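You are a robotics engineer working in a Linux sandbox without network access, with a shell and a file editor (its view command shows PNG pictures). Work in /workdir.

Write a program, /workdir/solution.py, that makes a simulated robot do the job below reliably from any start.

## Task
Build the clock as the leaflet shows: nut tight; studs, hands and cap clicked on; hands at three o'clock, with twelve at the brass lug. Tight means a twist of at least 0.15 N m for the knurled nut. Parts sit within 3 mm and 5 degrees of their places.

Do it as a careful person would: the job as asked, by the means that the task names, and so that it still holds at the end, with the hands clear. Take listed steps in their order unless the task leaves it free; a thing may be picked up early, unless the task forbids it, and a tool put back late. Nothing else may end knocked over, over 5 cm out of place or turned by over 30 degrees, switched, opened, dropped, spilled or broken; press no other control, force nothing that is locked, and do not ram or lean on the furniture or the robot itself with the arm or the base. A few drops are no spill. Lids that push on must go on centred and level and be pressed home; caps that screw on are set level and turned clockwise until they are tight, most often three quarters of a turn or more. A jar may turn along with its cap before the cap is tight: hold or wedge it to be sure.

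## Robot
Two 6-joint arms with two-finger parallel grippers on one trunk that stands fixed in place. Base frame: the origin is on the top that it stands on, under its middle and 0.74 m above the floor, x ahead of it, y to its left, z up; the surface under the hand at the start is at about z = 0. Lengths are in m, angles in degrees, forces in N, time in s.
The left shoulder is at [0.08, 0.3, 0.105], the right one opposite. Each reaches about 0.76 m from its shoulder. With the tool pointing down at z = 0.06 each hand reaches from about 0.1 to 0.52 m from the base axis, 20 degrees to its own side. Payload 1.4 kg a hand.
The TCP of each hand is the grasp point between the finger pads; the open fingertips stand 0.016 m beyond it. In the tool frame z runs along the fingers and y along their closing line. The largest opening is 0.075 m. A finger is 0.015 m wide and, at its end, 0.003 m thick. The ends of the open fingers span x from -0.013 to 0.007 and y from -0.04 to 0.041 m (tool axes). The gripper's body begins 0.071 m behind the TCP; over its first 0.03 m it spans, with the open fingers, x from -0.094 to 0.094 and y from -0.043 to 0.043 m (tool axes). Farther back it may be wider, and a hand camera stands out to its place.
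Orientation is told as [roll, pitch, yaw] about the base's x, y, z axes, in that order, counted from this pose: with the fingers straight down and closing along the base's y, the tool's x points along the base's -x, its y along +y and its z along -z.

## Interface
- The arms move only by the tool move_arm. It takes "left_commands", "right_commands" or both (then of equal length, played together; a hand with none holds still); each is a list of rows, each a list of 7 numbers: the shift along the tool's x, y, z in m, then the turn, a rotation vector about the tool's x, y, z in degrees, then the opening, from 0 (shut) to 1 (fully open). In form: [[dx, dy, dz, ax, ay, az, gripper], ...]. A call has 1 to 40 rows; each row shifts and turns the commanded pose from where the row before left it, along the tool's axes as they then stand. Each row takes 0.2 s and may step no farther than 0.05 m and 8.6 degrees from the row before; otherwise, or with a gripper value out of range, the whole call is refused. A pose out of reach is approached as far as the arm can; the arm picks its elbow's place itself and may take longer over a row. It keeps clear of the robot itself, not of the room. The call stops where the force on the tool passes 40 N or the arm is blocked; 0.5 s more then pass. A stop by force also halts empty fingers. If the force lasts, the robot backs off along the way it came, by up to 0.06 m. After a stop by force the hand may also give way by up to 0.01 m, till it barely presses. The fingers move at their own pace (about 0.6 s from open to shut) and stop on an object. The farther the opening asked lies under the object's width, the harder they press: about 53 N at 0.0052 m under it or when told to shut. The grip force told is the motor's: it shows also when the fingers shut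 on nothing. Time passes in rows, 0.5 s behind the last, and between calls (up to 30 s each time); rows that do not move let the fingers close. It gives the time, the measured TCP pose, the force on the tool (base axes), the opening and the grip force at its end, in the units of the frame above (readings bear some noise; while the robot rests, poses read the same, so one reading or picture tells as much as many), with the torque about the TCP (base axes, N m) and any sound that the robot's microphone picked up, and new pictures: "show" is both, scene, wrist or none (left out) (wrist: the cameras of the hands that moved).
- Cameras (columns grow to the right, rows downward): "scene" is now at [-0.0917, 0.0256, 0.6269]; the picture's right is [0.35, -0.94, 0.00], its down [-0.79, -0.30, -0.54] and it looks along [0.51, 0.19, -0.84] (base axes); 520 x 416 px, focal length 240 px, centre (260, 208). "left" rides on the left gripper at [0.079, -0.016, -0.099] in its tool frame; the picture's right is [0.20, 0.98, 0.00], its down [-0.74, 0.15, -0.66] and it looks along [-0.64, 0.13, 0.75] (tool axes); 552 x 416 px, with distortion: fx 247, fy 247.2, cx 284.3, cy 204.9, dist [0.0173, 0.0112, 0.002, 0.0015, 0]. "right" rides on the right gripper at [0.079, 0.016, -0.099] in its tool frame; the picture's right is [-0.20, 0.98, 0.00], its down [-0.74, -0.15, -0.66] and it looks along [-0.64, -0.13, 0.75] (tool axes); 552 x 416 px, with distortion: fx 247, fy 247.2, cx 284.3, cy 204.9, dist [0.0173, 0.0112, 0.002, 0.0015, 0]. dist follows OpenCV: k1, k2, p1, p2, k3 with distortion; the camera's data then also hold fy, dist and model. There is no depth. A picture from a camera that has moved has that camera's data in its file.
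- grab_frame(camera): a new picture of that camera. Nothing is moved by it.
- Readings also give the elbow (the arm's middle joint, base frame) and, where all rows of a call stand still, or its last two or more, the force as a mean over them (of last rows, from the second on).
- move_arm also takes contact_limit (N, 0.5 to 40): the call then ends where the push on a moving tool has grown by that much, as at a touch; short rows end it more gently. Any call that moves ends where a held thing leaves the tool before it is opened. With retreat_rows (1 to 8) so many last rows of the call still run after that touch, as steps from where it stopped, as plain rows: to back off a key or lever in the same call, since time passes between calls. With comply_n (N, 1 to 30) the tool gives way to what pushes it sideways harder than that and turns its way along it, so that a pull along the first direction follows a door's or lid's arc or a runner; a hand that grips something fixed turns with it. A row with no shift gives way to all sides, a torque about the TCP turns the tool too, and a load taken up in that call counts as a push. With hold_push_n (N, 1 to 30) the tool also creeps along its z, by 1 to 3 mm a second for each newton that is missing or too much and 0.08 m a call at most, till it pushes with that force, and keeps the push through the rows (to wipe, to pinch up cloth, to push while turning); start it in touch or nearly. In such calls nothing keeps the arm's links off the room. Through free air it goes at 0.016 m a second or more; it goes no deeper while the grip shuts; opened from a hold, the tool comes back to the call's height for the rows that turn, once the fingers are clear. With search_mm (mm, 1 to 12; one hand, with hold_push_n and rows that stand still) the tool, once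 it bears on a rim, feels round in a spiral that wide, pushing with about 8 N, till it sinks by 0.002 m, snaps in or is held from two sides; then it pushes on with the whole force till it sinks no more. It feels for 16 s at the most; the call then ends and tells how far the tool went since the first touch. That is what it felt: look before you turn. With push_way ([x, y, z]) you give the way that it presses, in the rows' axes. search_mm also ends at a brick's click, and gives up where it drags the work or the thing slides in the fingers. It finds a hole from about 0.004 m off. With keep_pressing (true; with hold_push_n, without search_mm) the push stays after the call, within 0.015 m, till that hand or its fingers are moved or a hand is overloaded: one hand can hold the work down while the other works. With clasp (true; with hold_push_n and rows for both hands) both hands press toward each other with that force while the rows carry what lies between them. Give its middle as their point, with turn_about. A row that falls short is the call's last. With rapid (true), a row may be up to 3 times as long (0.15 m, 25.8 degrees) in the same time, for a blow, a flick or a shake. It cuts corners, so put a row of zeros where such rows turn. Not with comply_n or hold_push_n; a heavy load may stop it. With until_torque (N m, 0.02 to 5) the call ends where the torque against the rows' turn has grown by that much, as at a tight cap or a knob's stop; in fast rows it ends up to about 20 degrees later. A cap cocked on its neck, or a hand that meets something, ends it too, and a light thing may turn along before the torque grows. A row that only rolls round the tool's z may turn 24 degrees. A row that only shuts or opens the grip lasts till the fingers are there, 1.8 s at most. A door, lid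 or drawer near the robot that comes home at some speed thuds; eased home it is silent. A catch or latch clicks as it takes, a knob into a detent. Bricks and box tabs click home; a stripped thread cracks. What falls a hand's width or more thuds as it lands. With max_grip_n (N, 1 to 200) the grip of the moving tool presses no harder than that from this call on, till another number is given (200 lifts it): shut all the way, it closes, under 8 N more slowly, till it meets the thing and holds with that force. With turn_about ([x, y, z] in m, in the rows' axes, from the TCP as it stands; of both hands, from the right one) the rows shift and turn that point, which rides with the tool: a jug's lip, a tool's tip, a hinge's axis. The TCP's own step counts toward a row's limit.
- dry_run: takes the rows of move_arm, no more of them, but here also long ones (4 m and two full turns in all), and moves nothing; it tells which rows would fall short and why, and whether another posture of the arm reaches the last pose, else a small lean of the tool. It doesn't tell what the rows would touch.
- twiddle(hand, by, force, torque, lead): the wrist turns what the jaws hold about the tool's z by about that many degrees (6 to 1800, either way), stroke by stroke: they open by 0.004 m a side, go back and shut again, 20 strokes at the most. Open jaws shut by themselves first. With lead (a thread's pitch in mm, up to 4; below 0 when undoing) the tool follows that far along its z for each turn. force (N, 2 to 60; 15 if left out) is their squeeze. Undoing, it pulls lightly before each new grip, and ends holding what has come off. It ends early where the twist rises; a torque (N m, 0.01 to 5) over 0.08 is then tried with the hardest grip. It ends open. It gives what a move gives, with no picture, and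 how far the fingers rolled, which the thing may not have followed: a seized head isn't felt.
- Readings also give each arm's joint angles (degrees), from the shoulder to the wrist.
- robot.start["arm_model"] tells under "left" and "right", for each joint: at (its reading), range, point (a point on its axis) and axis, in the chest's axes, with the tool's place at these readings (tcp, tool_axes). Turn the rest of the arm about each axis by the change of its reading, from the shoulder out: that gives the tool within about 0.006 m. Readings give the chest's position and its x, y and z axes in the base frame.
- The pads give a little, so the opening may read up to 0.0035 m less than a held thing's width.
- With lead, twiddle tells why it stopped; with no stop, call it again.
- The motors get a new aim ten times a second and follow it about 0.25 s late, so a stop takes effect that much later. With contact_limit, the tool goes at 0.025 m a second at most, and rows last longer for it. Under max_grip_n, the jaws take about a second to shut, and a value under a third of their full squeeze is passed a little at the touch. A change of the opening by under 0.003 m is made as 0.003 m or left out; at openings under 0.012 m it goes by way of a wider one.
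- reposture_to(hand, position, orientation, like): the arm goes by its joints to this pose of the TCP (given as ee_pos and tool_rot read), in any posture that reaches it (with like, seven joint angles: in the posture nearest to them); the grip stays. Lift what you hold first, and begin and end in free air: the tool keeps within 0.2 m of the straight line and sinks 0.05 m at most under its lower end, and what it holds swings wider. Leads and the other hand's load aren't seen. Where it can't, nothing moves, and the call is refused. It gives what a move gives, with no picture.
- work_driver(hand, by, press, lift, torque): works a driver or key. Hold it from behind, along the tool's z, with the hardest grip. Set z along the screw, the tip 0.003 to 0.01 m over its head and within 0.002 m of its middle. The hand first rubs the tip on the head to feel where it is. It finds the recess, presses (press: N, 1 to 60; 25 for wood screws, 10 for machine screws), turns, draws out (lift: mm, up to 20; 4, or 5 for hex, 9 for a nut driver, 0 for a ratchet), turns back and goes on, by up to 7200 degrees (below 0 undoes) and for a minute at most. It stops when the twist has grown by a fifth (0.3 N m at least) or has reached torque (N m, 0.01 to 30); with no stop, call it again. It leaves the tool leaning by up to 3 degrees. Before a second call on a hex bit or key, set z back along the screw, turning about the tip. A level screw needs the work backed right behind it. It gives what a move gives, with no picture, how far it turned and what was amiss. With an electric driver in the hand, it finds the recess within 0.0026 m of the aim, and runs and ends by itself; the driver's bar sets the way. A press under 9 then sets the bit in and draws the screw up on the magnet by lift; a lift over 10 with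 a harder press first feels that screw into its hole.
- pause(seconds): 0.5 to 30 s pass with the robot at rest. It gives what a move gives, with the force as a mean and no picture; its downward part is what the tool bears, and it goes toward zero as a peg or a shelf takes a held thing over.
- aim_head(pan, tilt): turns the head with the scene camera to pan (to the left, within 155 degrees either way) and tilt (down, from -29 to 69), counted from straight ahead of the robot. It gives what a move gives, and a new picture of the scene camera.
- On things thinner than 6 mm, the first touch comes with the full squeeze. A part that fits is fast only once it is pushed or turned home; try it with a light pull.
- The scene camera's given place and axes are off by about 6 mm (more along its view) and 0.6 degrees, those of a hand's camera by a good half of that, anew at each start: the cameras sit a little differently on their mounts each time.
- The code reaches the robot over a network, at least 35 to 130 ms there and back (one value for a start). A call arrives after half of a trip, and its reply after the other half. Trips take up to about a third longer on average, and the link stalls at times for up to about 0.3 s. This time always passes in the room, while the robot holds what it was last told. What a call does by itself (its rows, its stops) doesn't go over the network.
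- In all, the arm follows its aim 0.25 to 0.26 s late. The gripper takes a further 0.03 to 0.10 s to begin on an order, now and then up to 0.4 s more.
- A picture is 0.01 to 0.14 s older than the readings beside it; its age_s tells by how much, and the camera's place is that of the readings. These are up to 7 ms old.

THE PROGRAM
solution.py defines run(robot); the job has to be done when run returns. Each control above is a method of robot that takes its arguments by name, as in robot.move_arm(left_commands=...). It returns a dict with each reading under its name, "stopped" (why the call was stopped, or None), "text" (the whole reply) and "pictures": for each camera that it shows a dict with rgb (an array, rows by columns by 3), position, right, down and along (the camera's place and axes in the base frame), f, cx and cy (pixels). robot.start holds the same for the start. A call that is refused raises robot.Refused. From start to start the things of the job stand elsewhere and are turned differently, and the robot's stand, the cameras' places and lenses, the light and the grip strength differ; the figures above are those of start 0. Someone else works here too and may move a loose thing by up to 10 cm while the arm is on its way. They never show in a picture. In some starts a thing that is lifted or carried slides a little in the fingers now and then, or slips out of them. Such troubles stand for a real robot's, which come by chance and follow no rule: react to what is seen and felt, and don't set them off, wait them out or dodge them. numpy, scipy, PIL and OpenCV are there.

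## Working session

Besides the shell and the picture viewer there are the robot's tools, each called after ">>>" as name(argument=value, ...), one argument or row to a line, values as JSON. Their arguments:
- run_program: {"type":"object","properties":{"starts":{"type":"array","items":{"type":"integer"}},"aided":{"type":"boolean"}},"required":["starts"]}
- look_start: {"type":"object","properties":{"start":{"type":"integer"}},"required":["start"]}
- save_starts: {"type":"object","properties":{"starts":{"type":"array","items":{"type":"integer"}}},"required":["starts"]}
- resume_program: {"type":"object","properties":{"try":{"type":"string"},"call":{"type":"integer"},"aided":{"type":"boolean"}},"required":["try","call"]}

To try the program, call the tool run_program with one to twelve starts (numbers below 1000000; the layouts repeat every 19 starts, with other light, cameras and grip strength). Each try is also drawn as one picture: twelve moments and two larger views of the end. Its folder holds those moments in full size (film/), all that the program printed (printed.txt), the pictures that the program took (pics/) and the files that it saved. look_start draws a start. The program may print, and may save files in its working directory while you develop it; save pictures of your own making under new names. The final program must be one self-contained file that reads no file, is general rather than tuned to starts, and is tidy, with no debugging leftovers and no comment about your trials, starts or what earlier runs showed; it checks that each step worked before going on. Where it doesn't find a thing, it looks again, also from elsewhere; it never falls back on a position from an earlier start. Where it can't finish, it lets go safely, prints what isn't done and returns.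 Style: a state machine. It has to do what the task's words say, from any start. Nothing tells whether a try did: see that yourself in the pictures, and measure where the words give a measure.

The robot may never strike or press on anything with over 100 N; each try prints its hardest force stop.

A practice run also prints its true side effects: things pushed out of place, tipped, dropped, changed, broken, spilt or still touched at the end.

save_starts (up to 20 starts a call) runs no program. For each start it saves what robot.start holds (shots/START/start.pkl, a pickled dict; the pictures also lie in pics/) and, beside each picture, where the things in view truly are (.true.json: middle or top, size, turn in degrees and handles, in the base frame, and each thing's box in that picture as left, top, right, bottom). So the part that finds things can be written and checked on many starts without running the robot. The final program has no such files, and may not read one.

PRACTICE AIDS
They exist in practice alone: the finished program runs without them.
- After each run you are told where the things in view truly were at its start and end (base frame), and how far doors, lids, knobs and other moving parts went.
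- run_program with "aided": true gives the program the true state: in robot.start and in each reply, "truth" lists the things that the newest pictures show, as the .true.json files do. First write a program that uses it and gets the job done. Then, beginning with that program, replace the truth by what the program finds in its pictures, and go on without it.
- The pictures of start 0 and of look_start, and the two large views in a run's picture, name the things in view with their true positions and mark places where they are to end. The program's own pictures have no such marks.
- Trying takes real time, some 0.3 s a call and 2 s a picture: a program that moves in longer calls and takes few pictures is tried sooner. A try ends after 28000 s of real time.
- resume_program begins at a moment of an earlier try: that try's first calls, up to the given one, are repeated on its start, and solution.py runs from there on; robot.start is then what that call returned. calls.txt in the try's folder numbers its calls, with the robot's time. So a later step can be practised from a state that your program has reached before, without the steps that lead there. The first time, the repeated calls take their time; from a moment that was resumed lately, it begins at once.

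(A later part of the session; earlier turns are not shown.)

```bash
cd /workdir && cat src/g_job.py; cat dev/build.sh dev/rec.py dev/show.py dev/sub.py
```

```text
# ---------------------------------------------------------------- the job

class State(Enum):
    SURVEY = auto()
    CALIBRATE = auto()
    CHOOSE = auto()
    FIND = auto()
    PICK = auto()
    HAND_OVER = auto()
    SET_ON = auto()
    LET_GO = auto()
    TIGHTEN = auto()
    SNAP = auto()
    PRESS = auto()
    LIFT_FACE = auto()
    LAY_FACE = auto()
    TURN_FACE = auto()
    INSPECT = auto()
    RECOVER = auto()
    FINISH = auto()
    END = auto()


def spiral(pitch, count):
    """Evenly spread places round a middle, the nearest first."""
    index = np.arange(count)
    return pitch * 0.55 * np.sqrt(index)[:, None] * np.c_[np.cos(2.4 * index), np.sin(2.4 * index)]


class Job:
    """The state machine. Each state is a method that returns the next state, or raises a Setback."""

    def __init__(self, robot):
        self.robot, self.rig = robot, Rig(robot)
        self.name = None
        self.arm = self.rig.left
        self.held = None
        self.target = None
        self.likely = {}
        self.setbacks = []

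    @property
    def part(self):
        return PARTS[self.name]

    def run(self, state=State.SURVEY):
        while state is not State.END:
            log_state(self, state)
            try:
                state = getattr(self, state.name.lower())()
            except (Setback, self.robot.Refused) as setback:
                log('SETBACK', self.name, setback)
                self.setbacks.append((self.name, str(setback)))
                state = State.END if state is State.FINISH else State.RECOVER

    # -- getting to know the bench

    def survey(self):
        for pan in (10, -15, 35):
            self.likely = self.rig.scan(pan)
            if all(self.likely[name] for name in ('case', 'board', 'face', 'movement')):
                self.rig.places.update({name: poses[0] for name, poses in self.likely.items() if poses})
                self.rig.places['puck'] = self.rig.places['face']
                return State.CALIBRATE
        raise Setback('the case, the board, the face and the movement are not all in sight')

    def calibrate(self):
        rig = self.rig
        views = [(0, 0.1, 0), (70, 0.08, 0.02), (-70, 0.08, 0.02), (0, 0.065, 0.02)]
        for arm, own, far in ((rig.right, 'board', 'case'), (rig.left, 'case', 'board')):
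            if not rig.see_fingers(arm, arm.look()):
                raise Setback('the %s camera does not show the fingers' % arm.side)
            if rig.study(arm, own, views) < 2:
                raise Setback('the %s is not to be made out' % own)
            rig.study(arm, far, [(0, 0.1, 0.02)])
        return State.CHOOSE

    def choose(self):
        self.name = next((name for name in PARTS if name not in self.rig.fitted), None)
        if self.name is None:
            return State.FINISH
        return State.FIND if self.part.stock is None else State.PICK

    def find(self):
        rig = self.rig
        for guess in self.likely[self.name]:
            picture = rig.look_at(guess[:3, 3], 0.09)
            if picture is None:
                continue
            if self.name == 'face':
                fit = fit_face(picture, frame(guess[:3, 3] + 0.03 * UP), LYING * 2, 45, 45)
            else:
                fit = recognise(picture, MOVEMENT, turnings(guess, 10), LYING * 2, 40)
            log('find', self.name, fit.quality, pp(fit.pose), near(self.name, fit.pose))
            if fit.quality > 0.6:
                rig.places[self.name] = levelled(fit.pose)
                return State.LIFT_FACE if self.name == 'face' else State.PICK
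        raise Setback('the %s is not to be found' % self.name)

    # -- taking parts to the case

    def pick(self):
        rig, name = self.rig, self.name
        arm, grasp, self.target = rig.plan_pick(name)
        width = (9.5 if name == 'movement' and self.target is not None else self.part.width) * MM
        self.arm, expected = arm, rig.place_of(name)
        rig.park(rig.other(arm))
        arm.set_grip(width + 0.019, wait=False)
        hover = shift(z=0.05 if name == 'movement' else 0.035)
        rig.travel(arm, hover @ expected @ grasp)
        place = rig.see_part(arm.look(), name, expected, 25)
        if place is None:
            raise Setback('the %s is not where it lay' % name)
        rig.places[name] = place
        if norm((place - expected)[:2, 3]) > 0.008 or rig.ease(arm, [place @ grasp], [name]) <= -1:
            return State.PICK
        arm.lower(place @ grasp, (12, 4))
        arm.set_grip(0)
        log_arm(arm, 'grip')
        if not arm.holds(width):
            raise Setback('the fingers did not close on the %s' % name)
        place = rig.see_part(arm.look(), name, place, 6)
        if place is None:
            raise Setback('the %s does not sit right in the fingers' % name)
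        self.held = inverse(arm.tool) @ place
        log('held', pp(self.held))
        arm.glide(shift(z=0.02) @ arm.tool, pace=0.008, rest=0)
        del rig.places[name]
        return State.SET_ON if self.target is None else State.HAND_OVER

    def hang(self):
        """How far the held part reaches below the fingertips."""
        return max(0.0, tip_of(self.arm.tool)[2] - (self.arm.tool @ self.held)[2, 3])

    def release(self, width, rise=0.035):
        self.arm.glide(self.arm.tool, rest=0)
        self.arm.set_grip(width)
        self.held = None
        self.arm.glide(shift(z=rise) @ self.arm.tool, rest=0)

    def hand_over(self):
        arm, tool = self.arm, self.target @ inverse(self.held)
        self.rig.travel(arm, shift(z=0.014) @ tool, self.hang())
        arm.glide(shift(z=-0.003) @ tool, pace=0.004, push=2.5)
        log_arm(arm, 'put')
        self.release(arm.opening + 0.018, 0.045)
        self.rig.places[self.name] = self.target
        return State.PICK

    def sight(self):
        """Look at the held part and the clock together: the picture, the part's pose, and the clock's fit."""
        picture = self.arm.look()
        case = self.rig.see_clock(picture, placed(self.part.model, self.arm.tool @ self.held))
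        self.check_hold(picture, placed(clock(self.rig.fitted), case.pose))
        return picture, self.arm.tool @ self.held, case

    def check_hold(self, picture, scenery):
        """See whether the part has slid in the fingers, and if so, where to."""
        tool, model = self.arm.tool, placed(self.part.model, self.held)
        fits = [fit_before(picture, model, tool @ turn(y=pitch * DEG), SLIPPED, 12, scenery) for pitch in (0, -7, 7)]
        fit = max(fits, key=lambda each: each.quality + 0.05 * (each is fits[0]))
        corners = np.vstack([solid.corners for solid in model])
        moved = np.linalg.norm(picture.project(carry(fit.pose, corners)) - picture.project(carry(tool, corners)), axis=1)
        log('in hand', fit.quality, fit.count, 'px', moved.mean(), difference(tool, fit.pose) / POSE_UNITS, near(self.name, fit.pose @ self.held))
        if fit.quality < 0.45:
            raise Setback('the %s is not to be seen in the fingers' % self.name)
        if moved.mean() > 1.3:
            self.held = inverse(tool) @ fit.pose @ self.held

    def above_seat(self, height, offset=(0, 0)):
        """The tool pose that holds the part this many mm above its seat."""
        return shift(*offset, height * MM) @ self.target @ inverse(self.held)

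    def height(self):
        return ((self.arm.tool @ self.held)[2, 3] - self.target[2, 3]) / MM

    def set_on(self):
        rig, arm, part = self.rig, self.arm, self.part
        self.target = rig.case @ part.seat
        if self.name not in POINTED:
            facing = heading(inverse(self.held) @ frame(axes=TOOL_DOWN))
            self.target = frame(self.target[:3, 3]) @ turn(z=arm.bearing(self.target[:3, 3]) - facing)
        rig.travel(arm, self.above_seat(part.ledges[0] + 17), self.hang())
        picture, pose, case = self.sight()
        seat = rig.seat_by_picture(picture, self.name, case.pose, placed(part.model, pose))
        rig.follow_case(picture, case)
        seen = arm.camera_at(picture.joints, arm.errors) @ inverse(picture.pose) @ case.pose @ seat
        self.target = frame(seen[:3, 3]) @ turn(z=heading(seen if self.name in POINTED else self.target))
        for ledge, below in zip(part.ledges, (*part.ledges[1:], part.ledges[-1] - part.sink)):
            self.pass_ledge(ledge, ledge - below, seat)
        return {'movement': State.LET_GO, 'washer': State.LET_GO, 'nut': State.TIGHTEN}.get(self.name, State.SNAP)

    def pass_ledge(self, ledge, sink, seat):
        """Lower the part past a height at which it can catch. Where it does, see how far off it is, and try again."""
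        arm, aim = self.arm, np.zeros(2)
        for dither in spiral(0.6 * MM, 13)[1:]:
            arm.lower(self.above_seat(ledge + 3, aim), [6] * int(self.height() > ledge + 12))
            log('  above', ledge, self.height(), ((arm.tool @ self.held) - self.target)[:2, 3] / MM)
            arm.glide(self.above_seat(ledge - min(sink, 3) - 3, aim), pace=0.002)
            log('  down', ledge, self.height(), ((arm.tool @ self.held) - self.target)[:2, 3] / MM, arm.reply['left_force'])
            if self.height() < ledge - 0.6 - min(sink / 2, 2):
                return
            picture, pose, case = self.sight()
            wanted = (case.pose @ seat)[:3, 3] + ledge * MM * UP
            ray = pose[:3, 3] - picture.pose[:3, 3]
            miss = (pose[:3, 3] + ray * (wanted[2] - pose[2, 3]) / ray[2] - wanted)[:2]
            log('  caught', miss / MM, 'dz', (wanted[2] - pose[2, 3]) / MM)
            aim = np.clip(aim + dither - miss, -5 * MM, 5 * MM)
        raise Setback('the %s does not go on' % self.name)

    # -- making parts fast

    def let_go(self):
        self.arm.glide(self.above_seat(-3), pace=0.003)
        log('  seated', self.height())
        self.release((self.part.width + 12) * MM)
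        return State.INSPECT

    def tighten(self):
        arm, axis = self.arm, self.target[:3, 3] + 2.7 * MM * UP
        arm.glide(self.above_seat(3), pace=0.003)
        log('  nut at', self.height())
        self.held = None

        def tool(angle):
            return upright(axis, arm.bearing(axis) + angle * DEG)

        def twist():
            return arm.reply['left_ft_torque'][2]

        friction = [0.0]
        for _ in range(20):
            arm.glide(arm.tool, rest=0)
            arm.set_grip(0.036)
            now = wrap(heading(arm.tool @ frame(axes=TOOL_DOWN)) - arm.bearing(axis)) / DEG
            arm.glide(*map(tool, np.linspace(now, 100, 14)[1:]), rest=0)
            arm.settle(tool(100), MM)
            arm.set_grip(0)
            log_arm(arm, 'nut grip')
            if not arm.holds(0.0235):
                raise Setback('the fingers did not close on the nut')
            if arm.glide(*map(tool, np.linspace(100, -95, 26)[1:]), push=2.5, until_torque=0.2):
                friction.append(twist())
                log_arm(arm, 'stroke')
                continue
            now = wrap(heading(arm.tool @ frame(axes=TOOL_DOWN)) - arm.bearing(axis)) / DEG
            for angle in np.arange(now - 2, max(now - 45, -112), -3):
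                arm.glide(tool(angle))
                log_arm(arm, 'twist')
                if twist() - np.median(friction) > 0.27:
                    self.release(0.04)
                    return State.INSPECT
        raise Setback('the nut does not get tight')

    def push_home(self, tool, forces):
        """Press harder and harder until a click is heard."""
        self.arm.heard = ''
        for force in forces:
            self.arm.glide(tool, push=force, pace=0.005)
            log('  push', force, (tip_of(self.arm.tool) - tip_of(tool)) / MM, self.arm.reply['left_force'], self.arm.heard)
            if self.arm.heard:
                return True
        return False

    def snap(self):
        offset = (self.arm.tool @ self.held - self.target)[:2, 3]
        clicked = self.push_home(self.above_seat(0, offset), (8, 13, 18, 22))
        self.release((self.part.width + 14) * MM, 0.02)
        return State.INSPECT if clicked else State.PRESS

    def press(self):
        arm = self.arm
        top = max(solid.corners[:, 2].max() for solid in self.part.model)
        tool = upright(self.target[:3, 3] + (top + MM) * UP, heading(arm.tool @ frame(axes=TOOL_DOWN)))
        arm.set_grip(0.0095 if self.name in HANDS else 0)
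        arm.lower(shift(z=0.005) @ tool, (6,))
        clicked = self.push_home(tool, (10, 20, 26, 31, 35))
        arm.glide(shift(z=0.015) @ tool)
        if not clicked:
            raise Setback('the %s does not click on' % self.name)
        return State.INSPECT

    # -- the face

    def lift_face(self):
        rig = self.rig
        arm, side, yaw, dip, laid = rig.plan_face()
        self.arm, face = arm, rig.places['face']
        rig.park(rig.other(arm))
        arm.set_grip(0.032, wait=False)
        rig.travel(arm, shift(z=0.08) @ rim_pinch(face, yaw, dip, side) @ shift(z=-0.035), 0.03)
        fit = fit_model(arm.look(), FACE, face, UNSURE, 25)
        log('face by holder', fit.quality, fit.count, difference(face, fit.pose) / POSE_UNITS)
        if fit.quality < 0.5:
            raise Setback('the face is not where it lay')
        pinch = rim_pinch(fit.pose, yaw, dip, side)
        arm.glide(pinch @ shift(z=-0.035), rest=0)
        arm.correct(pinch @ shift(z=-0.035))
        arm.glide(pinch, pace=0.008)
        log('at rim', difference(pinch, arm.tool) / POSE_UNITS)
        arm.glide(shift(z=0.01) @ pinch, rest=0)
        arm.set_grip(0, wait=False)
        arm.glide(frame(0.008 * level(yaw) + 0.085 * UP) @ pinch, pace=0.008)
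        log_arm(arm, 'lifted')
        if not arm.holds(0.008):
            raise Setback('the fingers did not close on the face')
        self.held = inverse(sideways((0, 0, 0), yaw, 0, side)) @ frame(0.066 * level(yaw) - 0.004 * UP, face[:3, :3])
        self.target = laid
        arm.load = (1.4, self.held[:3, 3])
        del rig.places['face']
        return State.LAY_FACE

    def lay_face(self):
        rig, arm, laid = self.rig, self.arm, self.target
        watcher, middle = rig.other(arm), rig.case[:3, 3]
        side = np.sign(arm.tool[2, 1])
        square = heading(sideways((0, 0, 0), laid, 0, side) @ self.held)

        def tool(height):
            return (frame(middle + height * UP) @ turn(*(LAYING_DIP * level(laid + np.pi / 2))) @ turn(z=square)
                    @ inverse(self.held))

        rig.travel(arm, tool(0.09), 0.04)
        watcher.set_grip(FULL_OPENING, wait=False)
        rig.travel(watcher, rig.watching(watcher, middle), 0.075)
        spread, reach = UNSURE, 30
        for height in (0.072, 0.066, 0.06, 0.056, LAYING_HEIGHT):
            fit = fit_face(watcher.look(), arm.tool @ self.held, spread, reach)
            log('face held', difference(arm.tool @ self.held, fit.pose) / POSE_UNITS, pp(inverse(rig.case) @ fit.pose))
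            if fit.quality < 0.5:
                raise Setback('the face is not to be seen in the fingers')
            self.held, spread, reach = inverse(arm.tool) @ fit.pose, [2, 2, 1, 1, 1, 2] * POSE_UNITS, 6
            twist = wrap(heading(rig.case) - heading(fit.pose), np.pi / 2)
            square = heading(fit.pose) + twist * (abs(twist) < 7 * DEG)
            if height > LAYING_HEIGHT:
                arm.lower(tool(height), (10, 4) if height > 0.07 else (0,))
        arm.glide(tool(LAYING_HEIGHT), pace=0.003)
        log('laid', pp(inverse(rig.case) @ arm.tool @ self.held))
        arm.load, self.held = (0.0, np.zeros(3)), None
        arm.set_grip(0.03)
        arm.glide(arm.tool @ shift(z=-0.035), pace=0.005)
        arm.glide(shift(z=0.06) @ arm.tool, rest=0)
        rig.park(arm)
        return State.TURN_FACE

    def turn_face(self):
        rig = self.rig
        picture = rig.look_at(rig.case[:3, 3], 0.1)
        fit = fit_face(picture, rig.case @ shift(z=0.033), UNSURE, 20, 45)
        lying = inverse(rig.case) @ fit.pose
        log('face lies', pp(lying))
        if fit.quality < 0.5 or lying[2, 3] > (RIM + 4) * MM:
            raise Setback('the face has not gone down over the pins')
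        rig.fitted.append('face')
        return State.CHOOSE

    # -- checking

    def inspect(self):
        rig, arm = self.rig, self.arm
        arm.set_grip(0.05, wait=False)
        arm.glide(shift(z=max(0, 0.09 - tip_of(arm.tool)[2])) @ arm.tool)
        picture = arm.look()
        case = rig.see_clock(picture, placed(self.part.model, rig.case @ self.part.seat)).pose
        seat = case @ self.part.seat
        fit = fit_before(picture, self.part.model, seat, LYING, 8, placed(clock(rig.fitted), case))
        off = difference(seat, fit.pose)
        log('inspect', self.name, fit.quality, off / POSE_UNITS, near(self.name, fit.pose))
        if fit.quality < 0.45 or norm(off[:2]) > 2.5 * MM or (self.name in POINTED and abs(off[5]) > 4 * DEG):
            raise Setback('the %s does not sit at its place' % self.name)
        rig.fitted.append(self.name)
        return State.CHOOSE

    def recover(self):
        return State.END

    def finish(self):
        for arm in (self.rig.left, self.rig.right):
            self.rig.park(arm)
        return State.END


def run(robot):
    Job(robot).run()
#!/bin/bash
# usage: [RESUME=path] [STOP=expr] build.sh [extra.py...]
cd /workdir; (cat src/*.py; echo; echo "RESUME = '$RESUME'"; echo "STOP = lambda job, st: ${STOP:-False}"; cat "$@" /dev/null; cat dev/rec.py) > solution.py; python -c "import ast;ast.parse(open('/workdir/solution.py').read())"

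# ---- development recorder
import pickle, traceback, os
np.set_printoptions(suppress=True, linewidth=200, precision=2)
_LOG, _CALLS, _FITS, _MOVES = [], [], [], []
_BASE = [0]
def ncall(): return _BASE[0] + len(_CALLS)
def log(*a):
    _LOG.append('[%d] ' % ncall() + ' '.join(('%.2f' % x) if isinstance(x, float) else str(x) for x in a))
def pp(pose):
    return '%s %s' % ((pose[:3, 3] / MM).round(1), Rotation.from_matrix(pose[:3, :3]).as_euler('xyz', degrees=True).round(1))
def true_pose(name, i=0):
    t = ROBOT.truth[name][i]
    return frame(np.r_[t['centre'][:2], t['foot_top_z'][0]]) @ turn(z=t['yaw'] * DEG)
def truth(name):
    return [(t['centre'], t['yaw'], t['tilt'], t['foot_top_z']) for t in ROBOT.truth.get(name, [])]
def state(arm, tag=''):
    r = arm.reply; s = arm.side
    log(tag, s, 'tip', (tip_of(arm.tool) / MM).round(1), 'F', r[s + '_force'], 'T', r[s + '_ft_torque'], 'open %.1f' % (r[s + '_opening'] / MM), r[s + '_finger_force'])
class Recorder:
    def __init__(self, robot):
        self._r = robot; self.start = robot.start; self.Refused = robot.Refused; self.truth = {}; self._see(robot.start)
    def _see(self, reply):
        names = {}
        for t in reply.get('truth') or []: names.setdefault(t['name'], []).append(t)
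        self.truth.update(names)
    def __getattr__(self, name):
        def call(**kw):
            reply = getattr(self._r, name)(**kw); self._see(reply)
            slim = {k: v for k, v in reply.items() if k != 'pictures'}
            slim['pictures'] = {c: {k: v for k, v in p.items() if k != 'rgb'} for c, p in (reply.get('pictures') or {}).items()}
            _CALLS.append((name, kw, slim))
            extra = [l for l in reply.get('text', '').split('\n') if l and not l.startswith(('heard: none', 'time_s', 'left_', 'right_', 'chest', 'head pan', 'stopped: None', 'stops so far', 'left joints allow', 'right joints allow'))]
            if extra and name not in ('grab_frame', 'aim_head'): log('  ~', name, ' | '.join(extra)[:330])
            return reply
        return call
_fit_model = fit_model
def fit_model(picture, solids, guess, spread, *a, **k):
    fit = _fit_model(picture, solids, guess, spread, *a, **k)
    _FITS.append(dict(call=picture.call, pose=picture.pose, cover=[c.astype(np.float32) for c in picture.cover] , solids=solids, guess=guess, spread=spread, a=a, k=k, fit=fit))
    return fit
_init = Picture.__init__
def _new_init(self, data):
    _init(self, data); self.call = ncall()
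Picture.__init__ = _new_init
_LOOKS = {}
_arm_look = Arm.look
def _new_look(self):
    p = _arm_look(self); _LOOKS[ncall()] = dict(pose=p.pose, cover=[c.astype(np.float32) for c in p.cover], tool=self.tool, opening=self.opening); return p
Arm.look = _new_look
_NAMES = {'washer': 'washer', 'nut': 'knurled nut', 'hour hand': 'hour hand', 'minute hand': 'minute hand', 'cap': 'centre cap', 'movement': 'clock movement', 'face': 'poured clock face', 'case': 'clock case', 'board': 'peg board'}
def near(name, pose):
    ts = ROBOT.truth.get(_NAMES.get(name, 'hour stud'), [])
    if not ts: return ''
    t = min(ts, key=lambda t: norm(np.array(t['centre'][:2]) - pose[:2, 3])); return 'T<%s %s %s %s>' % ((np.array(t['centre']) * 1000).round(), t['yaw'], t['tilt'], (np.array(t['foot_top_z']) * 1000).round())
log_arm = state
class _P(pickle.Pickler):
    def persistent_id(self, o):
        if o is ROBOT: return 'robot'
        if isinstance(o, type) and o.__name__ in ('Job', 'Rig', 'Arm', 'Calibration'): return o.__name__
        if isinstance(o, dict) and 'pictures' in o and 'time_s' in o: return ('reply', {k: v for k, v in o.items() if k != 'pictures'})
    def reducer_override(self, o):
        if type(o).__name__ in ('Job', 'Rig', 'Arm', 'Calibration'): return object.__new__, (type(o),), o.__dict__
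        return NotImplemented
class _U(pickle.Unpickler):
    def persistent_load(self, i): return ROBOT if i == 'robot' else i[1] if isinstance(i, tuple) else globals()[i]
def log_state(job, st):
    log('=====', st.name, job.name, 't=%.0f' % max(a.reply['time_s'] for a in (job.rig.left, job.rig.right)))
    with open('ck_%d_%s.pkl' % (ncall(), st.name), 'wb') as f: _P(f).dump((job, st.name, ncall(), ROBOT.truth))
    open('log.txt', 'w').write('\n'.join(_LOG) + '\n')
    if STOP and STOP(job, st): raise KeyboardInterrupt
_run = run
def run(robot):
    global ROBOT
    ROBOT = Recorder(robot)
    try:
        if RESUME:
            job, st, _BASE[0], known = _U(open(RESUME, 'rb')).load(); ROBOT.truth = {**known, **ROBOT.truth}; job.run(State[st])
        else: _run(ROBOT)
    except KeyboardInterrupt: pass
    except Exception: log(traceback.format_exc()); print(traceback.format_exc()[-600:])
    open('log.txt', 'w').write('\n'.join(_LOG) + '\n')
    seen = {}
    for f in _FITS: f['fit'] = tuple(f['fit']); f['solids'] = seen.setdefault(id(f['solids']), (f['solids'], [tuple(s) for s in f['solids']]))[1]
    pickle.dump(dict(base=_BASE[0], calls=_CALLS, fits=_FITS, looks=_LOOKS, start={k: v for k, v in robot.start.items() if k != 'pictures'}), open('rec.pkl', 'wb'))
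from core import *
import argparse
a=argparse.ArgumentParser(); a.add_argument('run'); a.add_argument('calls',type=int,nargs='+'); a.add_argument('-c',type=int,default=3); a.add_argument('-s',type=float,default=2.5); a.add_argument('-b',type=int,nargs=4); a.add_argument('-n',action='store_true'); a.add_argument('-w',type=int,nargs='+'); a.add_argument('-p',type=int,default=15)
a=a.parse_args(); r=Rec(a.run)
save('a.png',grid([r.show(c,a.s,[] if a.n else a.w,box=None if a.b is None else np.array(a.b),pad=a.p) for c in a.calls],a.c))
def sub(f,*pairs):
    f='/workdir/'+f; s=open(f).read()
    for a,b in zip(pairs[::2],pairs[1::2]):
        assert s.count(a)==1,(f,s.count(a),a); s=s.replace(a,b)
    open(f,'w').write(s)
def between(f,a,b,new):
    f='/workdir/'+f; s=open(f).read(); i=s.index(a); j=s.index(b,i) if b else len(s); open(f,'w').write(s[:i]+new+s[j:])
```

```bash
cd /workdir && ls runs runs/023* && cat dev/core.py && for d in runs/023*; do echo $d; ls $d | head -70; done
```

```text
runs:
002_start7
003_start0
004_start0
005_start0
005_start1
005_start13
005_start3
005_start7
005_start9
006_start13
007_start11
007_start15
008_start11
009_start11
010_start11
011_start11
011_start15
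012_start11
013_start11
014_start11
015_start11
016_start11
017_start11
018_start11
019_start11
020_start11
021_start11
022_start11
023_start0
023_start15

runs/023_start0:
calls.txt
ck_0_SURVEY.pkl
ck_133_RECOVER.pkl
ck_26_CHOOSE.pkl
ck_26_FIND.pkl
ck_28_PICK.pkl
ck_3_CALIBRATE.pkl
ck_42_HAND_OVER.pkl
ck_47_PICK.pkl
ck_61_SET_ON.pkl
film
film.png
log.txt
pics
printed.txt
rec.pkl
solution.py

runs/023_start15:
calls.txt
ck_0_SURVEY.pkl
ck_101_CHOOSE.pkl
ck_101_PICK.pkl
ck_110_SET_ON.pkl
ck_122_LET_GO.pkl
ck_126_INSPECT.pkl
ck_128_CHOOSE.pkl
ck_128_PICK.pkl
ck_139_SET_ON.pkl
ck_148_TIGHTEN.pkl
ck_239_INSPECT.pkl
ck_241_CHOOSE.pkl
ck_241_PICK.pkl
ck_254_SET_ON.pkl
ck_26_CHOOSE.pkl
ck_26_FIND.pkl
ck_275_SNAP.pkl
ck_282_INSPECT.pkl
ck_284_CHOOSE.pkl
ck_284_PICK.pkl
ck_296_SET_ON.pkl
ck_29_PICK.pkl
ck_301_SNAP.pkl
ck_308_PRESS.pkl
ck_315_INSPECT.pkl
ck_317_CHOOSE.pkl
ck_317_PICK.pkl
ck_325_SET_ON.pkl
ck_331_SNAP.pkl
ck_338_INSPECT.pkl
ck_340_CHOOSE.pkl
ck_340_PICK.pkl
ck_349_SET_ON.pkl
ck_355_SNAP.pkl
ck_361_INSPECT.pkl
ck_363_CHOOSE.pkl
ck_363_PICK.pkl
ck_377_HAND_OVER.pkl
ck_381_RECOVER.pkl
ck_38_HAND_OVER.pkl
ck_3_CALIBRATE.pkl
ck_43_PICK.pkl
ck_52_SET_ON.pkl
ck_57_LET_GO.pkl
ck_61_INSPECT.pkl
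ck_63_CHOOSE.pkl
ck_63_FIND.pkl
ck_65_LIFT_FACE.pkl
ck_72_LAY_FACE.pkl
ck_99_TURN_FACE.pkl
film
film.png
log.txt
pics
printed.txt
rec.pkl
solution.py
import sys,pickle,json,glob,os
sys.path.insert(0,'/workdir/dev')
def _load(*names):
    for n in names: exec(compile(open(f'/workdir/src/{n}.py').read(),f'/workdir/src/{n}.py','exec'),globals())
_load(*sorted(os.path.basename(f)[:-3] for f in glob.glob('/workdir/src/*.py')))
np.set_printoptions(suppress=True,linewidth=200,precision=4)
from base import rpy2R, R2rpy, Kin as OldKin
def save(name,im): cv2.imwrite('/workdir/pics/'+name,np.ascontiguousarray(np.clip(im,0,255).astype(np.uint8)[...,::-1]))
def grid(ims,cols):
    ims=list(ims); h=max(i.shape[0] for i in ims); w=max(i.shape[1] for i in ims)
    ims=[cv2.copyMakeBorder(i,0,h-i.shape[0],0,w-i.shape[1],0) for i in ims]
    while len(ims)%cols: ims.append(np.zeros_like(ims[0]))
    return np.vstack([np.hstack(ims[i:i+cols]) for i in range(0,len(ims),cols)])
def logs(run): return pickle.load(open(f'/workdir/runs/{run}/log.pkl','rb'))
def shots(d,side,tag):
    for e in d['L' if side=='left' else 'R']:
        if e.get('tag')==tag and side in e['rep']['pictures']:
            r=e['rep']; c=Picture(r['pictures'][side]); c.rep=r; c.side=side
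            c.tool=frame(r[side+'_ee_pos'],rpy2R(r[side+'_tool_rot'])); c.q=np.radians(r[side+'_joint angles'])[[0,1,3,4,5,6]]; c.opening=r[side+'_opening']
            yield c
def overlay(pic,items,scale=3,box=None,pad=15,rot=True,ground='table'):
    "items: list of (solids,pose)"
    im=cv2.resize(np.clip(pic.rgb*1.15,0,255).astype(np.uint8),None,fx=scale,fy=scale,interpolation=cv2.INTER_CUBIC); allp=[]
    for solids,pose in items:
        e=visible_edges(pic,solids,pose,ground)
        if e is None: continue
        o,pl=edge_offsets(pic,e,e.pixels,1); allp.append(e.pixels)
        for u,oo,p in zip(e.pixels,o,pl):
            col=(0,255,255) if abs(oo)<0.6 and p>0.4 else (255,255,0) if abs(oo)<1.2 and p>0.4 else (255,0,255)
            cv2.circle(im,tuple(np.round(((u+.5)*scale-.5)*16).astype(int)),12,col,-1,cv2.LINE_AA,4)
    if box is None and allp:
        a=np.concatenate(allp); box=np.r_[a.min(0)-pad,a.max(0)+pad]
    if box is not None:
        b=(np.maximum(box,0)*scale).astype(int); im=im[b[1]:b[3],b[0]:b[2]]
    return np.ascontiguousarray(im[::-1,::-1] if rot else im)
def topview(pic,pose,z,half,res=0.0003):
    n=int(half/res); a=-np.arange(-n,n+1)*res
    X,Y=np.meshgrid(a,a,indexing='ij')
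    return pic.sample(pic.project(carry(pose,np.stack([X,Y,np.full_like(X,z)],-1))))
def carry(pose, points): return np.asarray(points, float)[...,:3] @ pose[:3, :3].T + pose[:3, 3]
def calib(model,P,free,views,spread,iters=4,window=1.5,ground='table',verbose=True):
    "views: list of [pic,pose,(prior pose)]; model(P,pic)->solids"
    P=dict(P); spread=np.asarray(spread,float)
    for it in range(iters):
        H=np.eye(len(free))*0.02; g=np.zeros(len(free)); Q=[]
        for v in views:
            p=v[0]; S=model(P,p)
            f=fit_model(p,S,v[2] if len(v)>2 else v[1],spread,ground=ground); v[1]=f.pose; Q.append(f.quality)
            D=[model({**P,k:P[k]+0.01},p) for k in free]
            S2=[s._replace(corners=np.hstack([s.corners]+[(d[i].corners-s.corners)/0.01 for d in D])) for i,s in enumerate(S)]
            e=visible_edges(p,S2,f.pose,ground)
            if e is None: continue
            o,pl=edge_offsets(p,e,e.pixels,window); X=e.points[:,:3]
            J=[(p.project(carry(nudge(f.pose,0.01*u*spread),X))-e.pixels)/0.01 for u in np.eye(6)]
            J+=[(p.project(carry(f.pose,X+0.01*e.points[:,3+3*k:6+3*k]))-e.pixels)/0.01 for k in range(len(free))]
            J=np.einsum('nk,jnk->nj',e.normals,np.array(J)); w=pl**2/(1+(o/(0.6*window))**2)**2
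            A=J.T*w@J; b=J.T@(w*o); A[:6,:6]+=np.eye(6)
            if len(v)>2: b[:6]-=difference(v[2],f.pose)/spread
            K=A[6:,:6]@np.linalg.inv(A[:6,:6]); H+=A[6:,6:]-K@A[:6,6:]; g+=b[6:]-K@b[:6]
        dx=np.linalg.solve(H,g)
        for k,x in zip(free,dx): P[k]+=float(np.clip(x*1.3,-1.5,1.5))
        if verbose and (it==iters-1 or it==0): print('q',np.mean(Q).round(3),np.min(Q).round(2),{k:round(P[k],2) for k in free})
    return P
def paints(views,model,names=None):
    acc={}
    for v in views:
        p=v[0]; S=model(p); lab=np.zeros((p.height,p.width),np.uint8)
        for n,s in enumerate(S,1): fill(lab,silhouette(p,carry(v[1],s.corners),np.ptp(s.corners[:,2])==0)[1],n)
        if p.cover: lab[cover_mask(p)]=255
        for n,s in enumerate(S,1):
            m=cv2.erode((lab==n).astype(np.uint8),np.ones((3,3)))>0
            if m.sum()>3: acc.setdefault(s.paint,[]).append(np.median(p.rgb[m],0))
    for k,a in acc.items(): print(k,np.percentile(a,[10,50,90],axis=0).round().astype(int).tolist())
RUN5=['005_start0','005_start7','005_start1','005_start3','005_start9','005_start13']
class FakeRobot:
    def __init__(s,i=0): s.start=pickle.load(open(f'/workdir/shots/{i}/start.pkl','rb'))
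class Rec:
    def __init__(s,run):
        s.dir=sorted(glob.glob(f'/workdir/runs/{run}*'))[0]; d=pickle.load(open(s.dir+'/rec.pkl','rb')); s.calls=d['calls']; s.fits=d['fits']; s.start=d['start']; s.moves=d.get('moves'); s.looks=d.get('looks',{}); s.base=d.get('base',0); s.calls=[('',{},{'pictures':{}})]*s.base+s.calls
        files=sorted((f for f in glob.glob(s.dir+'/pics/*.png') if not os.path.basename(f).startswith('000')),key=lambda f:(int(os.path.basename(f).split('_')[0]),f))
        n=sum(len(c[2]['pictures']) for c in s.calls); files=files[len(files)-n:]
        s.file={}; k=0
        for i,(n,kw,r) in enumerate(s.calls,1):
            for c in sorted(r['pictures']):
                s.file[i]=files[k]; k+=1
    def pic(s,call):
        d=dict(list(s.calls[call-1][2]['pictures'].values())[-1]); d['rgb']=cv2.imread(s.file[call])[...,::-1]; p=Picture(d); p.call=call; p.rep=s.calls[call-1][2]; p.side=list(p.rep['pictures'])[-1]
        if call in s.looks: p.pose=s.looks[call]['pose']; p.cover=s.looks[call]['cover']; p.tool=s.looks[call]['tool']
        for f in s.fits:
            if f['call']==call: p.pose=f['pose']; p.cover=f['cover']; break
        return p
    def at(s,call):
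        out=[]
        for f in s.fits:
            if f['call']==call: out.append(dict(f,solids=[Solid(*x) for x in f['solids']],fit=Fit(*f['fit'])))
        return out
    def show(s,call,scale=2.5,which=None,**k):
        p=s.pic(call); fs=s.at(call)
        if which is not None: fs=[fs[i] for i in which]
        im=overlay(p,[(f['solids'],f['fit'].pose) for f in fs],scale,**k); cv2.putText(im,str(call),(4,14),0,0.5,(255,255,0),1); return im
    def truth(s,call,name):
        return [t for t in s.calls[call-1][2].get('truth') or [] if t['name']==name]
runs/023_start0
calls.txt
ck_0_SURVEY.pkl
ck_133_RECOVER.pkl
ck_26_CHOOSE.pkl
ck_26_FIND.pkl
ck_28_PICK.pkl
ck_3_CALIBRATE.pkl
ck_42_HAND_OVER.pkl
ck_47_PICK.pkl
ck_61_SET_ON.pkl
film
film.png
log.txt
pics
printed.txt
rec.pkl
solution.py
runs/023_start15
calls.txt
ck_0_SURVEY.pkl
ck_101_CHOOSE.pkl
ck_101_PICK.pkl
ck_110_SET_ON.pkl
ck_122_LET_GO.pkl
ck_126_INSPECT.pkl
ck_128_CHOOSE.pkl
ck_128_PICK.pkl
ck_139_SET_ON.pkl
ck_148_TIGHTEN.pkl
ck_239_INSPECT.pkl
ck_241_CHOOSE.pkl
ck_241_PICK.pkl
ck_254_SET_ON.pkl
ck_26_CHOOSE.pkl
ck_26_FIND.pkl
ck_275_SNAP.pkl
ck_282_INSPECT.pkl
ck_284_CHOOSE.pkl
ck_284_PICK.pkl
ck_296_SET_ON.pkl
ck_29_PICK.pkl
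ck_301_SNAP.pkl
ck_308_PRESS.pkl
ck_315_INSPECT.pkl
ck_317_CHOOSE.pkl
ck_317_PICK.pkl
ck_325_SET_ON.pkl
ck_331_SNAP.pkl
ck_338_INSPECT.pkl
ck_340_CHOOSE.pkl
ck_340_PICK.pkl
ck_349_SET_ON.pkl
ck_355_SNAP.pkl
ck_361_INSPECT.pkl
ck_363_CHOOSE.pkl
ck_363_PICK.pkl
ck_377_HAND_OVER.pkl
ck_381_RECOVER.pkl
ck_38_HAND_OVER.pkl
ck_3_CALIBRATE.pkl
ck_43_PICK.pkl
ck_52_SET_ON.pkl
ck_57_LET_GO.pkl
ck_61_INSPECT.pkl
ck_63_CHOOSE.pkl
ck_63_FIND.pkl
ck_65_LIFT_FACE.pkl
ck_72_LAY_FACE.pkl
ck_99_TURN_FACE.pkl
film
film.png
log.txt
pics
printed.txt
rec.pkl
solution.py
```

View /workdir/start0/pics/000_scene.png

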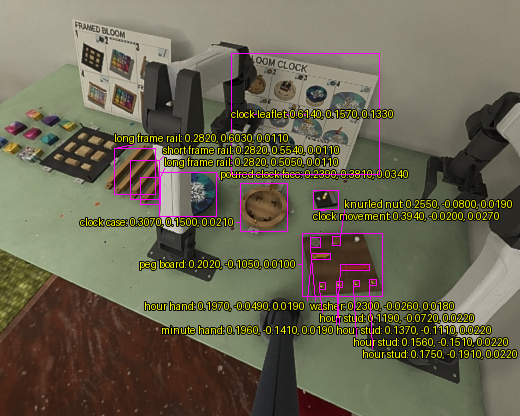

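```bash
cd /workdir && grep -v -e travel -e taken runs/023_start0/log.txt | sed -n '/SET_ON/,$p' | cut -c1-190 | head -120
```

```text
[61] ===== SET_ON movement t=115
[63] clock 0.81 [-0.4   1.33 -0.69 -0.    0.18  0.16] T<[307. 150.  21.] -90.0 0 [ 0. 41.]>
[63] in hand 0.92 370 px 2.17 [-1.14 -0.04  2.72  0.39  0.55  0.09] T<[284. 148.  61.] -90.0 0 [34. 88.]>
[63] mark left case 0.81 [-0.4   1.33 -0.69 -0.    0.18  0.16]
[65]    settle [-0.5 -0.2  0.2]
[65]   above 9 12.24 [-0.52 -0.18]
[66]   down 9 8.36 [-0.67  0.03] [0.7, 0.1, 4.4]
[67] clock 0.84 [-0.39 -0.55 -0.74 -0.02  0.16 -0.11] T<[307. 150.  21.] -90.0 0 [ 0. 41.]>
[67] in hand 0.90 370 px 0.16 [ 0.   -0.07  0.08  0.08  0.25  0.17] T<[282. 151.  46.] -90.0 1 [19. 73.]>
[67]   caught [-0.62  0.6 ] dz 0.44
[68]    settle [-2.8  1.2 -1.8]
[69]    settle [-0.7 -0.2  0.1]
[70]    settle [-0.6 -0.2  0. ]
[71]    settle [-0.6 -0.2  0. ]
[72]    settle [ 0.2  0.3 -0.3]
[72]   above 9 11.76 [0.57 0.02]
[73]   down 9 7.69 [ 2.02 -0.58] [0.8, 0.6, 3.5]
[74] clock 0.82 [-0.6  -0.61 -0.67  0.08  0.15 -0.13] T<[307. 150.  21.] -90.0 0 [ 0. 41.]>
[74] in hand 0.88 371 px 0.11 [-0.06 -0.01  0.17  0.13  0.25  0.1 ] T<[284. 150.  45.] -90.0 1 [18. 72.]>
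[74]   caught [ 1.71 -0.03] dz 1.19
[75]    settle [ 0.1  1.5 -3. ]
[76]    settle [ 0.8  0.5 -1.3]
[77]    settle [1.1 0.1 0.6]
[78]    settle [1.2 0.4 0.5]
[79]    settle [0.9 0.  0.6]
[80]    settle [0.1 0.7 0.9]
[80]   above 9 12.85 [-1.21 -0.12]
[81]   down 9 8.59 [-1.39 -1.34] [0.0, 0.4, 2.7]
[82] clock 0.82 [-1.03 -1.18 -0.73  0.03  0.1  -0.3 ] T<[307. 150.  21.] -90.0 0 [ 0. 41.]>
[82] in hand 0.90 372 px 0.10 [-0.01 -0.05  0.09  0.14  0.18  0.14] T<[282. 150.  46.] -90.0 1 [19. 73.]>
[82]   caught [-0.54 -0.12] dz 0.22
[83]    settle [-1.7  0.3 -0.6]
[84]    settle [-0.5 -0.6  0.3]
[85]    settle [0.  0.1 0.3]
[85]   above 9 12.35 [-0.39 -0.12]
[86]   down 9 8.55 [ 0.84 -1.95] [1.4, -0.3, 2.9]
[87] clock 0.81 [-0.72 -0.74 -0.68  0.02  0.13 -0.17] T<[307. 150.  21.] -90.0 0 [ 0. 41.]>
[87] in hand 0.89 373 px 0.08 [-0.05 -0.01  0.15  0.14  0.31  0.04] T<[284. 149.  46.] -90.0 1 [19. 73.]>
[87]   caught [ 1.3  -1.17] dz 0.31
[88]    settle [-0.  -0.4 -1.2]
[89]    settle [-0.1 -0.4 -0.5]
[89]   above 9 11.46 [-2.47  0.41]
[90]   down 9 8.49 [-1.44 -0.18] [0.6, 0.1, 3.0]
[91] clock 0.82 [-0.28 -0.04 -0.67  0.01  0.12 -0.04] T<[307. 150.  21.] -90.0 0 [ 0. 41.]>
[91] in hand 0.90 372 px 0.08 [ 0.01 -0.04  0.05  0.12  0.29  0.08] T<[281. 150.  46.] -90.0 1 [19. 73.]>
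[91]   caught [-1.46 -0.11] dz 0.37
[92]    settle [-1.3 -0.2  0.3]
[93]    settle [-0.6 -0.6  0.2]
[94]    settle [-0.6 -0.6  0.3]
[95]    settle [-0.1 -0.   0.6]
[95]   above 9 12.58 [-0.35  0.48]
[96]   down 9 7.72 [ 1.31 -0.11] [0.2, -0.3, 1.9]
[97] clock 0.81 [-0.42  0.07 -0.55  0.06  0.13 -0.07] T<[307. 150.  21.] -90.0 0 [ 0. 41.]>
[97] in hand 0.88 373 px 0.09 [-0.07 -0.01  0.18  0.14  0.33  0.03] T<[284. 150.  45.] -90.0 1 [18. 72.]>
[97]   caught [ 0.76 -0.24] dz 1.27
[98]    settle [-0.9 -0.3 -1.8]
[99]    settle [-0.3 -0.4 -0.9]
[100]    settle [0.3 0.  0.2]
[100]   above 9 12.16 [-0.96  1.59]
[101]   down 9 9.00 [1.77 1.38] [-0.4, -0.6, 0.9]
[102] clock 0.77 [-0.62  0.32 -0.39  0.01  0.15 -0.28] T<[307. 150.  21.] -90.0 0 [ 0. 41.]>
[102] in hand 0.86 371 px 0.07 [-0.02 -0.06  0.04  0.2   0.06  0.08] T<[284. 152.  46.] -90.0 1 [19. 73.]>
[102]   caught [2.23 1.11] dz 0.15
[103]    settle [ 1.   1.5 -0.9]
[104]    settle [0.8 0.7 0.8]
[105]    settle [0.9 0.7 0.7]
[106]    settle [0.6 0.1 1.2]
[107]    settle [-0.1 -0.5  1.1]
[108]    settle [ 0.4 -0.4  1. ]
[108]   above 9 13.04 [-3.45 -0.74]
[109]   down 9 8.64 [-2.76 -1.73] [0.3, -0.5, 4.0]
[110] clock 0.79 [-0.77 -0.49 -0.66  0.07  0.15 -0.29] T<[307. 150.  21.] -90.0 0 [ 0. 41.]>
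[110] in hand 0.90 372 px 0.18 [ 0.06 -0.06 -0.01  0.11  0.52  0.06] T<[280. 149.  46.] -90.0 1 [19. 73.]>
[110]   caught [-2.2  -1.18] dz 0.24
[111]    settle [-1.8  0.4 -1.2]
[112]    settle [-0.1 -0.1 -0.1]
[112]   above 9 11.90 [-0.87  1.03]
[113]   down 9 8.46 [ 1.23 -0.79] [1.4, -0.3, 3.0]
[114] clock 0.77 [-0.48  0.05 -0.64 -0.03  0.2  -0.22] T<[307. 150.  21.] -90.0 0 [ 0. 41.]>
[114] in hand 0.88 373 px 0.09 [-0.09 -0.01  0.17  0.19  0.38  0.01] T<[284. 150.  46.] -90.0 1 [19. 73.]>
[114]   caught [ 1.34 -0.81] dz 0.44
[115]    settle [ 0.7 -0.4 -0.1]
[116]    settle [ 0.8 -0.4 -0.2]
[117]    settle [ 0.7 -0.4 -0.2]
[118]    settle [-0.1 -0.4  0.7]
[118]   above 9 12.66 [-3.19  1.9 ]
[119]   down 9 8.78 [-2.91  1.93] [1.0, 0.0, 3.6]
[120] clock 0.79 [-0.29  0.02 -0.37  0.01  0.16 -0.18] T<[307. 150.  21.] -90.0 0 [ 0. 41.]>
[120] in hand 0.89 372 px 0.08 [-0.15 -0.02  0.23  0.12  0.32  0.  ] T<[279. 153.  46.] -90.0 1 [19. 73.]>
[120]   caught [-2.94  1.94] dz 0.39
[121]    settle [-1.1  0.2  0.2]
[122]    settle [0.7 0.8 0.5]
[123]    settle [0.7 0.4 0.4]
[124]    settle [ 0.1 -0.8  0.3]
[125]    settle [-0.2  0.3 -0.1]
[125]   above 9 11.90 [ 0.14 -0.2 ]
[126]   down 9 8.07 [ 1.   -1.29] [0.4, 0.8, 3.2]
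[127] clock 0.79 [-0.63 -0.32 -0.86  0.06  0.22 -0.29] T<[307. 150.  21.] -90.0 0 [ 0. 41.]>
[127] in hand 0.88 372 px 0.11 [-0.1  -0.01  0.16  0.16  0.48 -0.01] T<[284. 150.  46.] -90.0 0 [19. 72.]>
[127]   caught [ 1.15 -0.95] dz 0.61
[128]    settle [-1.2  0.2 -1.2]
[129]    settle [-1.3  0.2 -1.4]
[130]    settle [-1.  -0.  -1.4]
[131]    settle [-0.3 -0.5 -0.6]
[131]   above 9 11.40 [-0.83  1.02]
[132]   down 9 8.64 [0.49 0.73] [-1.5, 1.0, 2.3]
[133] clock 0.79 [-0.61 -0.12 -0.75  0.09  0.18 -0.25] T<[307. 150.  21.] -90.0 0 [ 0. 41.]>
[133] in hand 0.86 371 px 0.13 [-0.09 -0.03  0.13  0.22  0.45  0.01] T<[283. 152.  46.] -90.0 1 [19. 73.]>
[133]   caught [0.95 0.92] dz 0.15
[133] SETBACK movement the movement does not go on
[133] ===== RECOVER movement t=184
```

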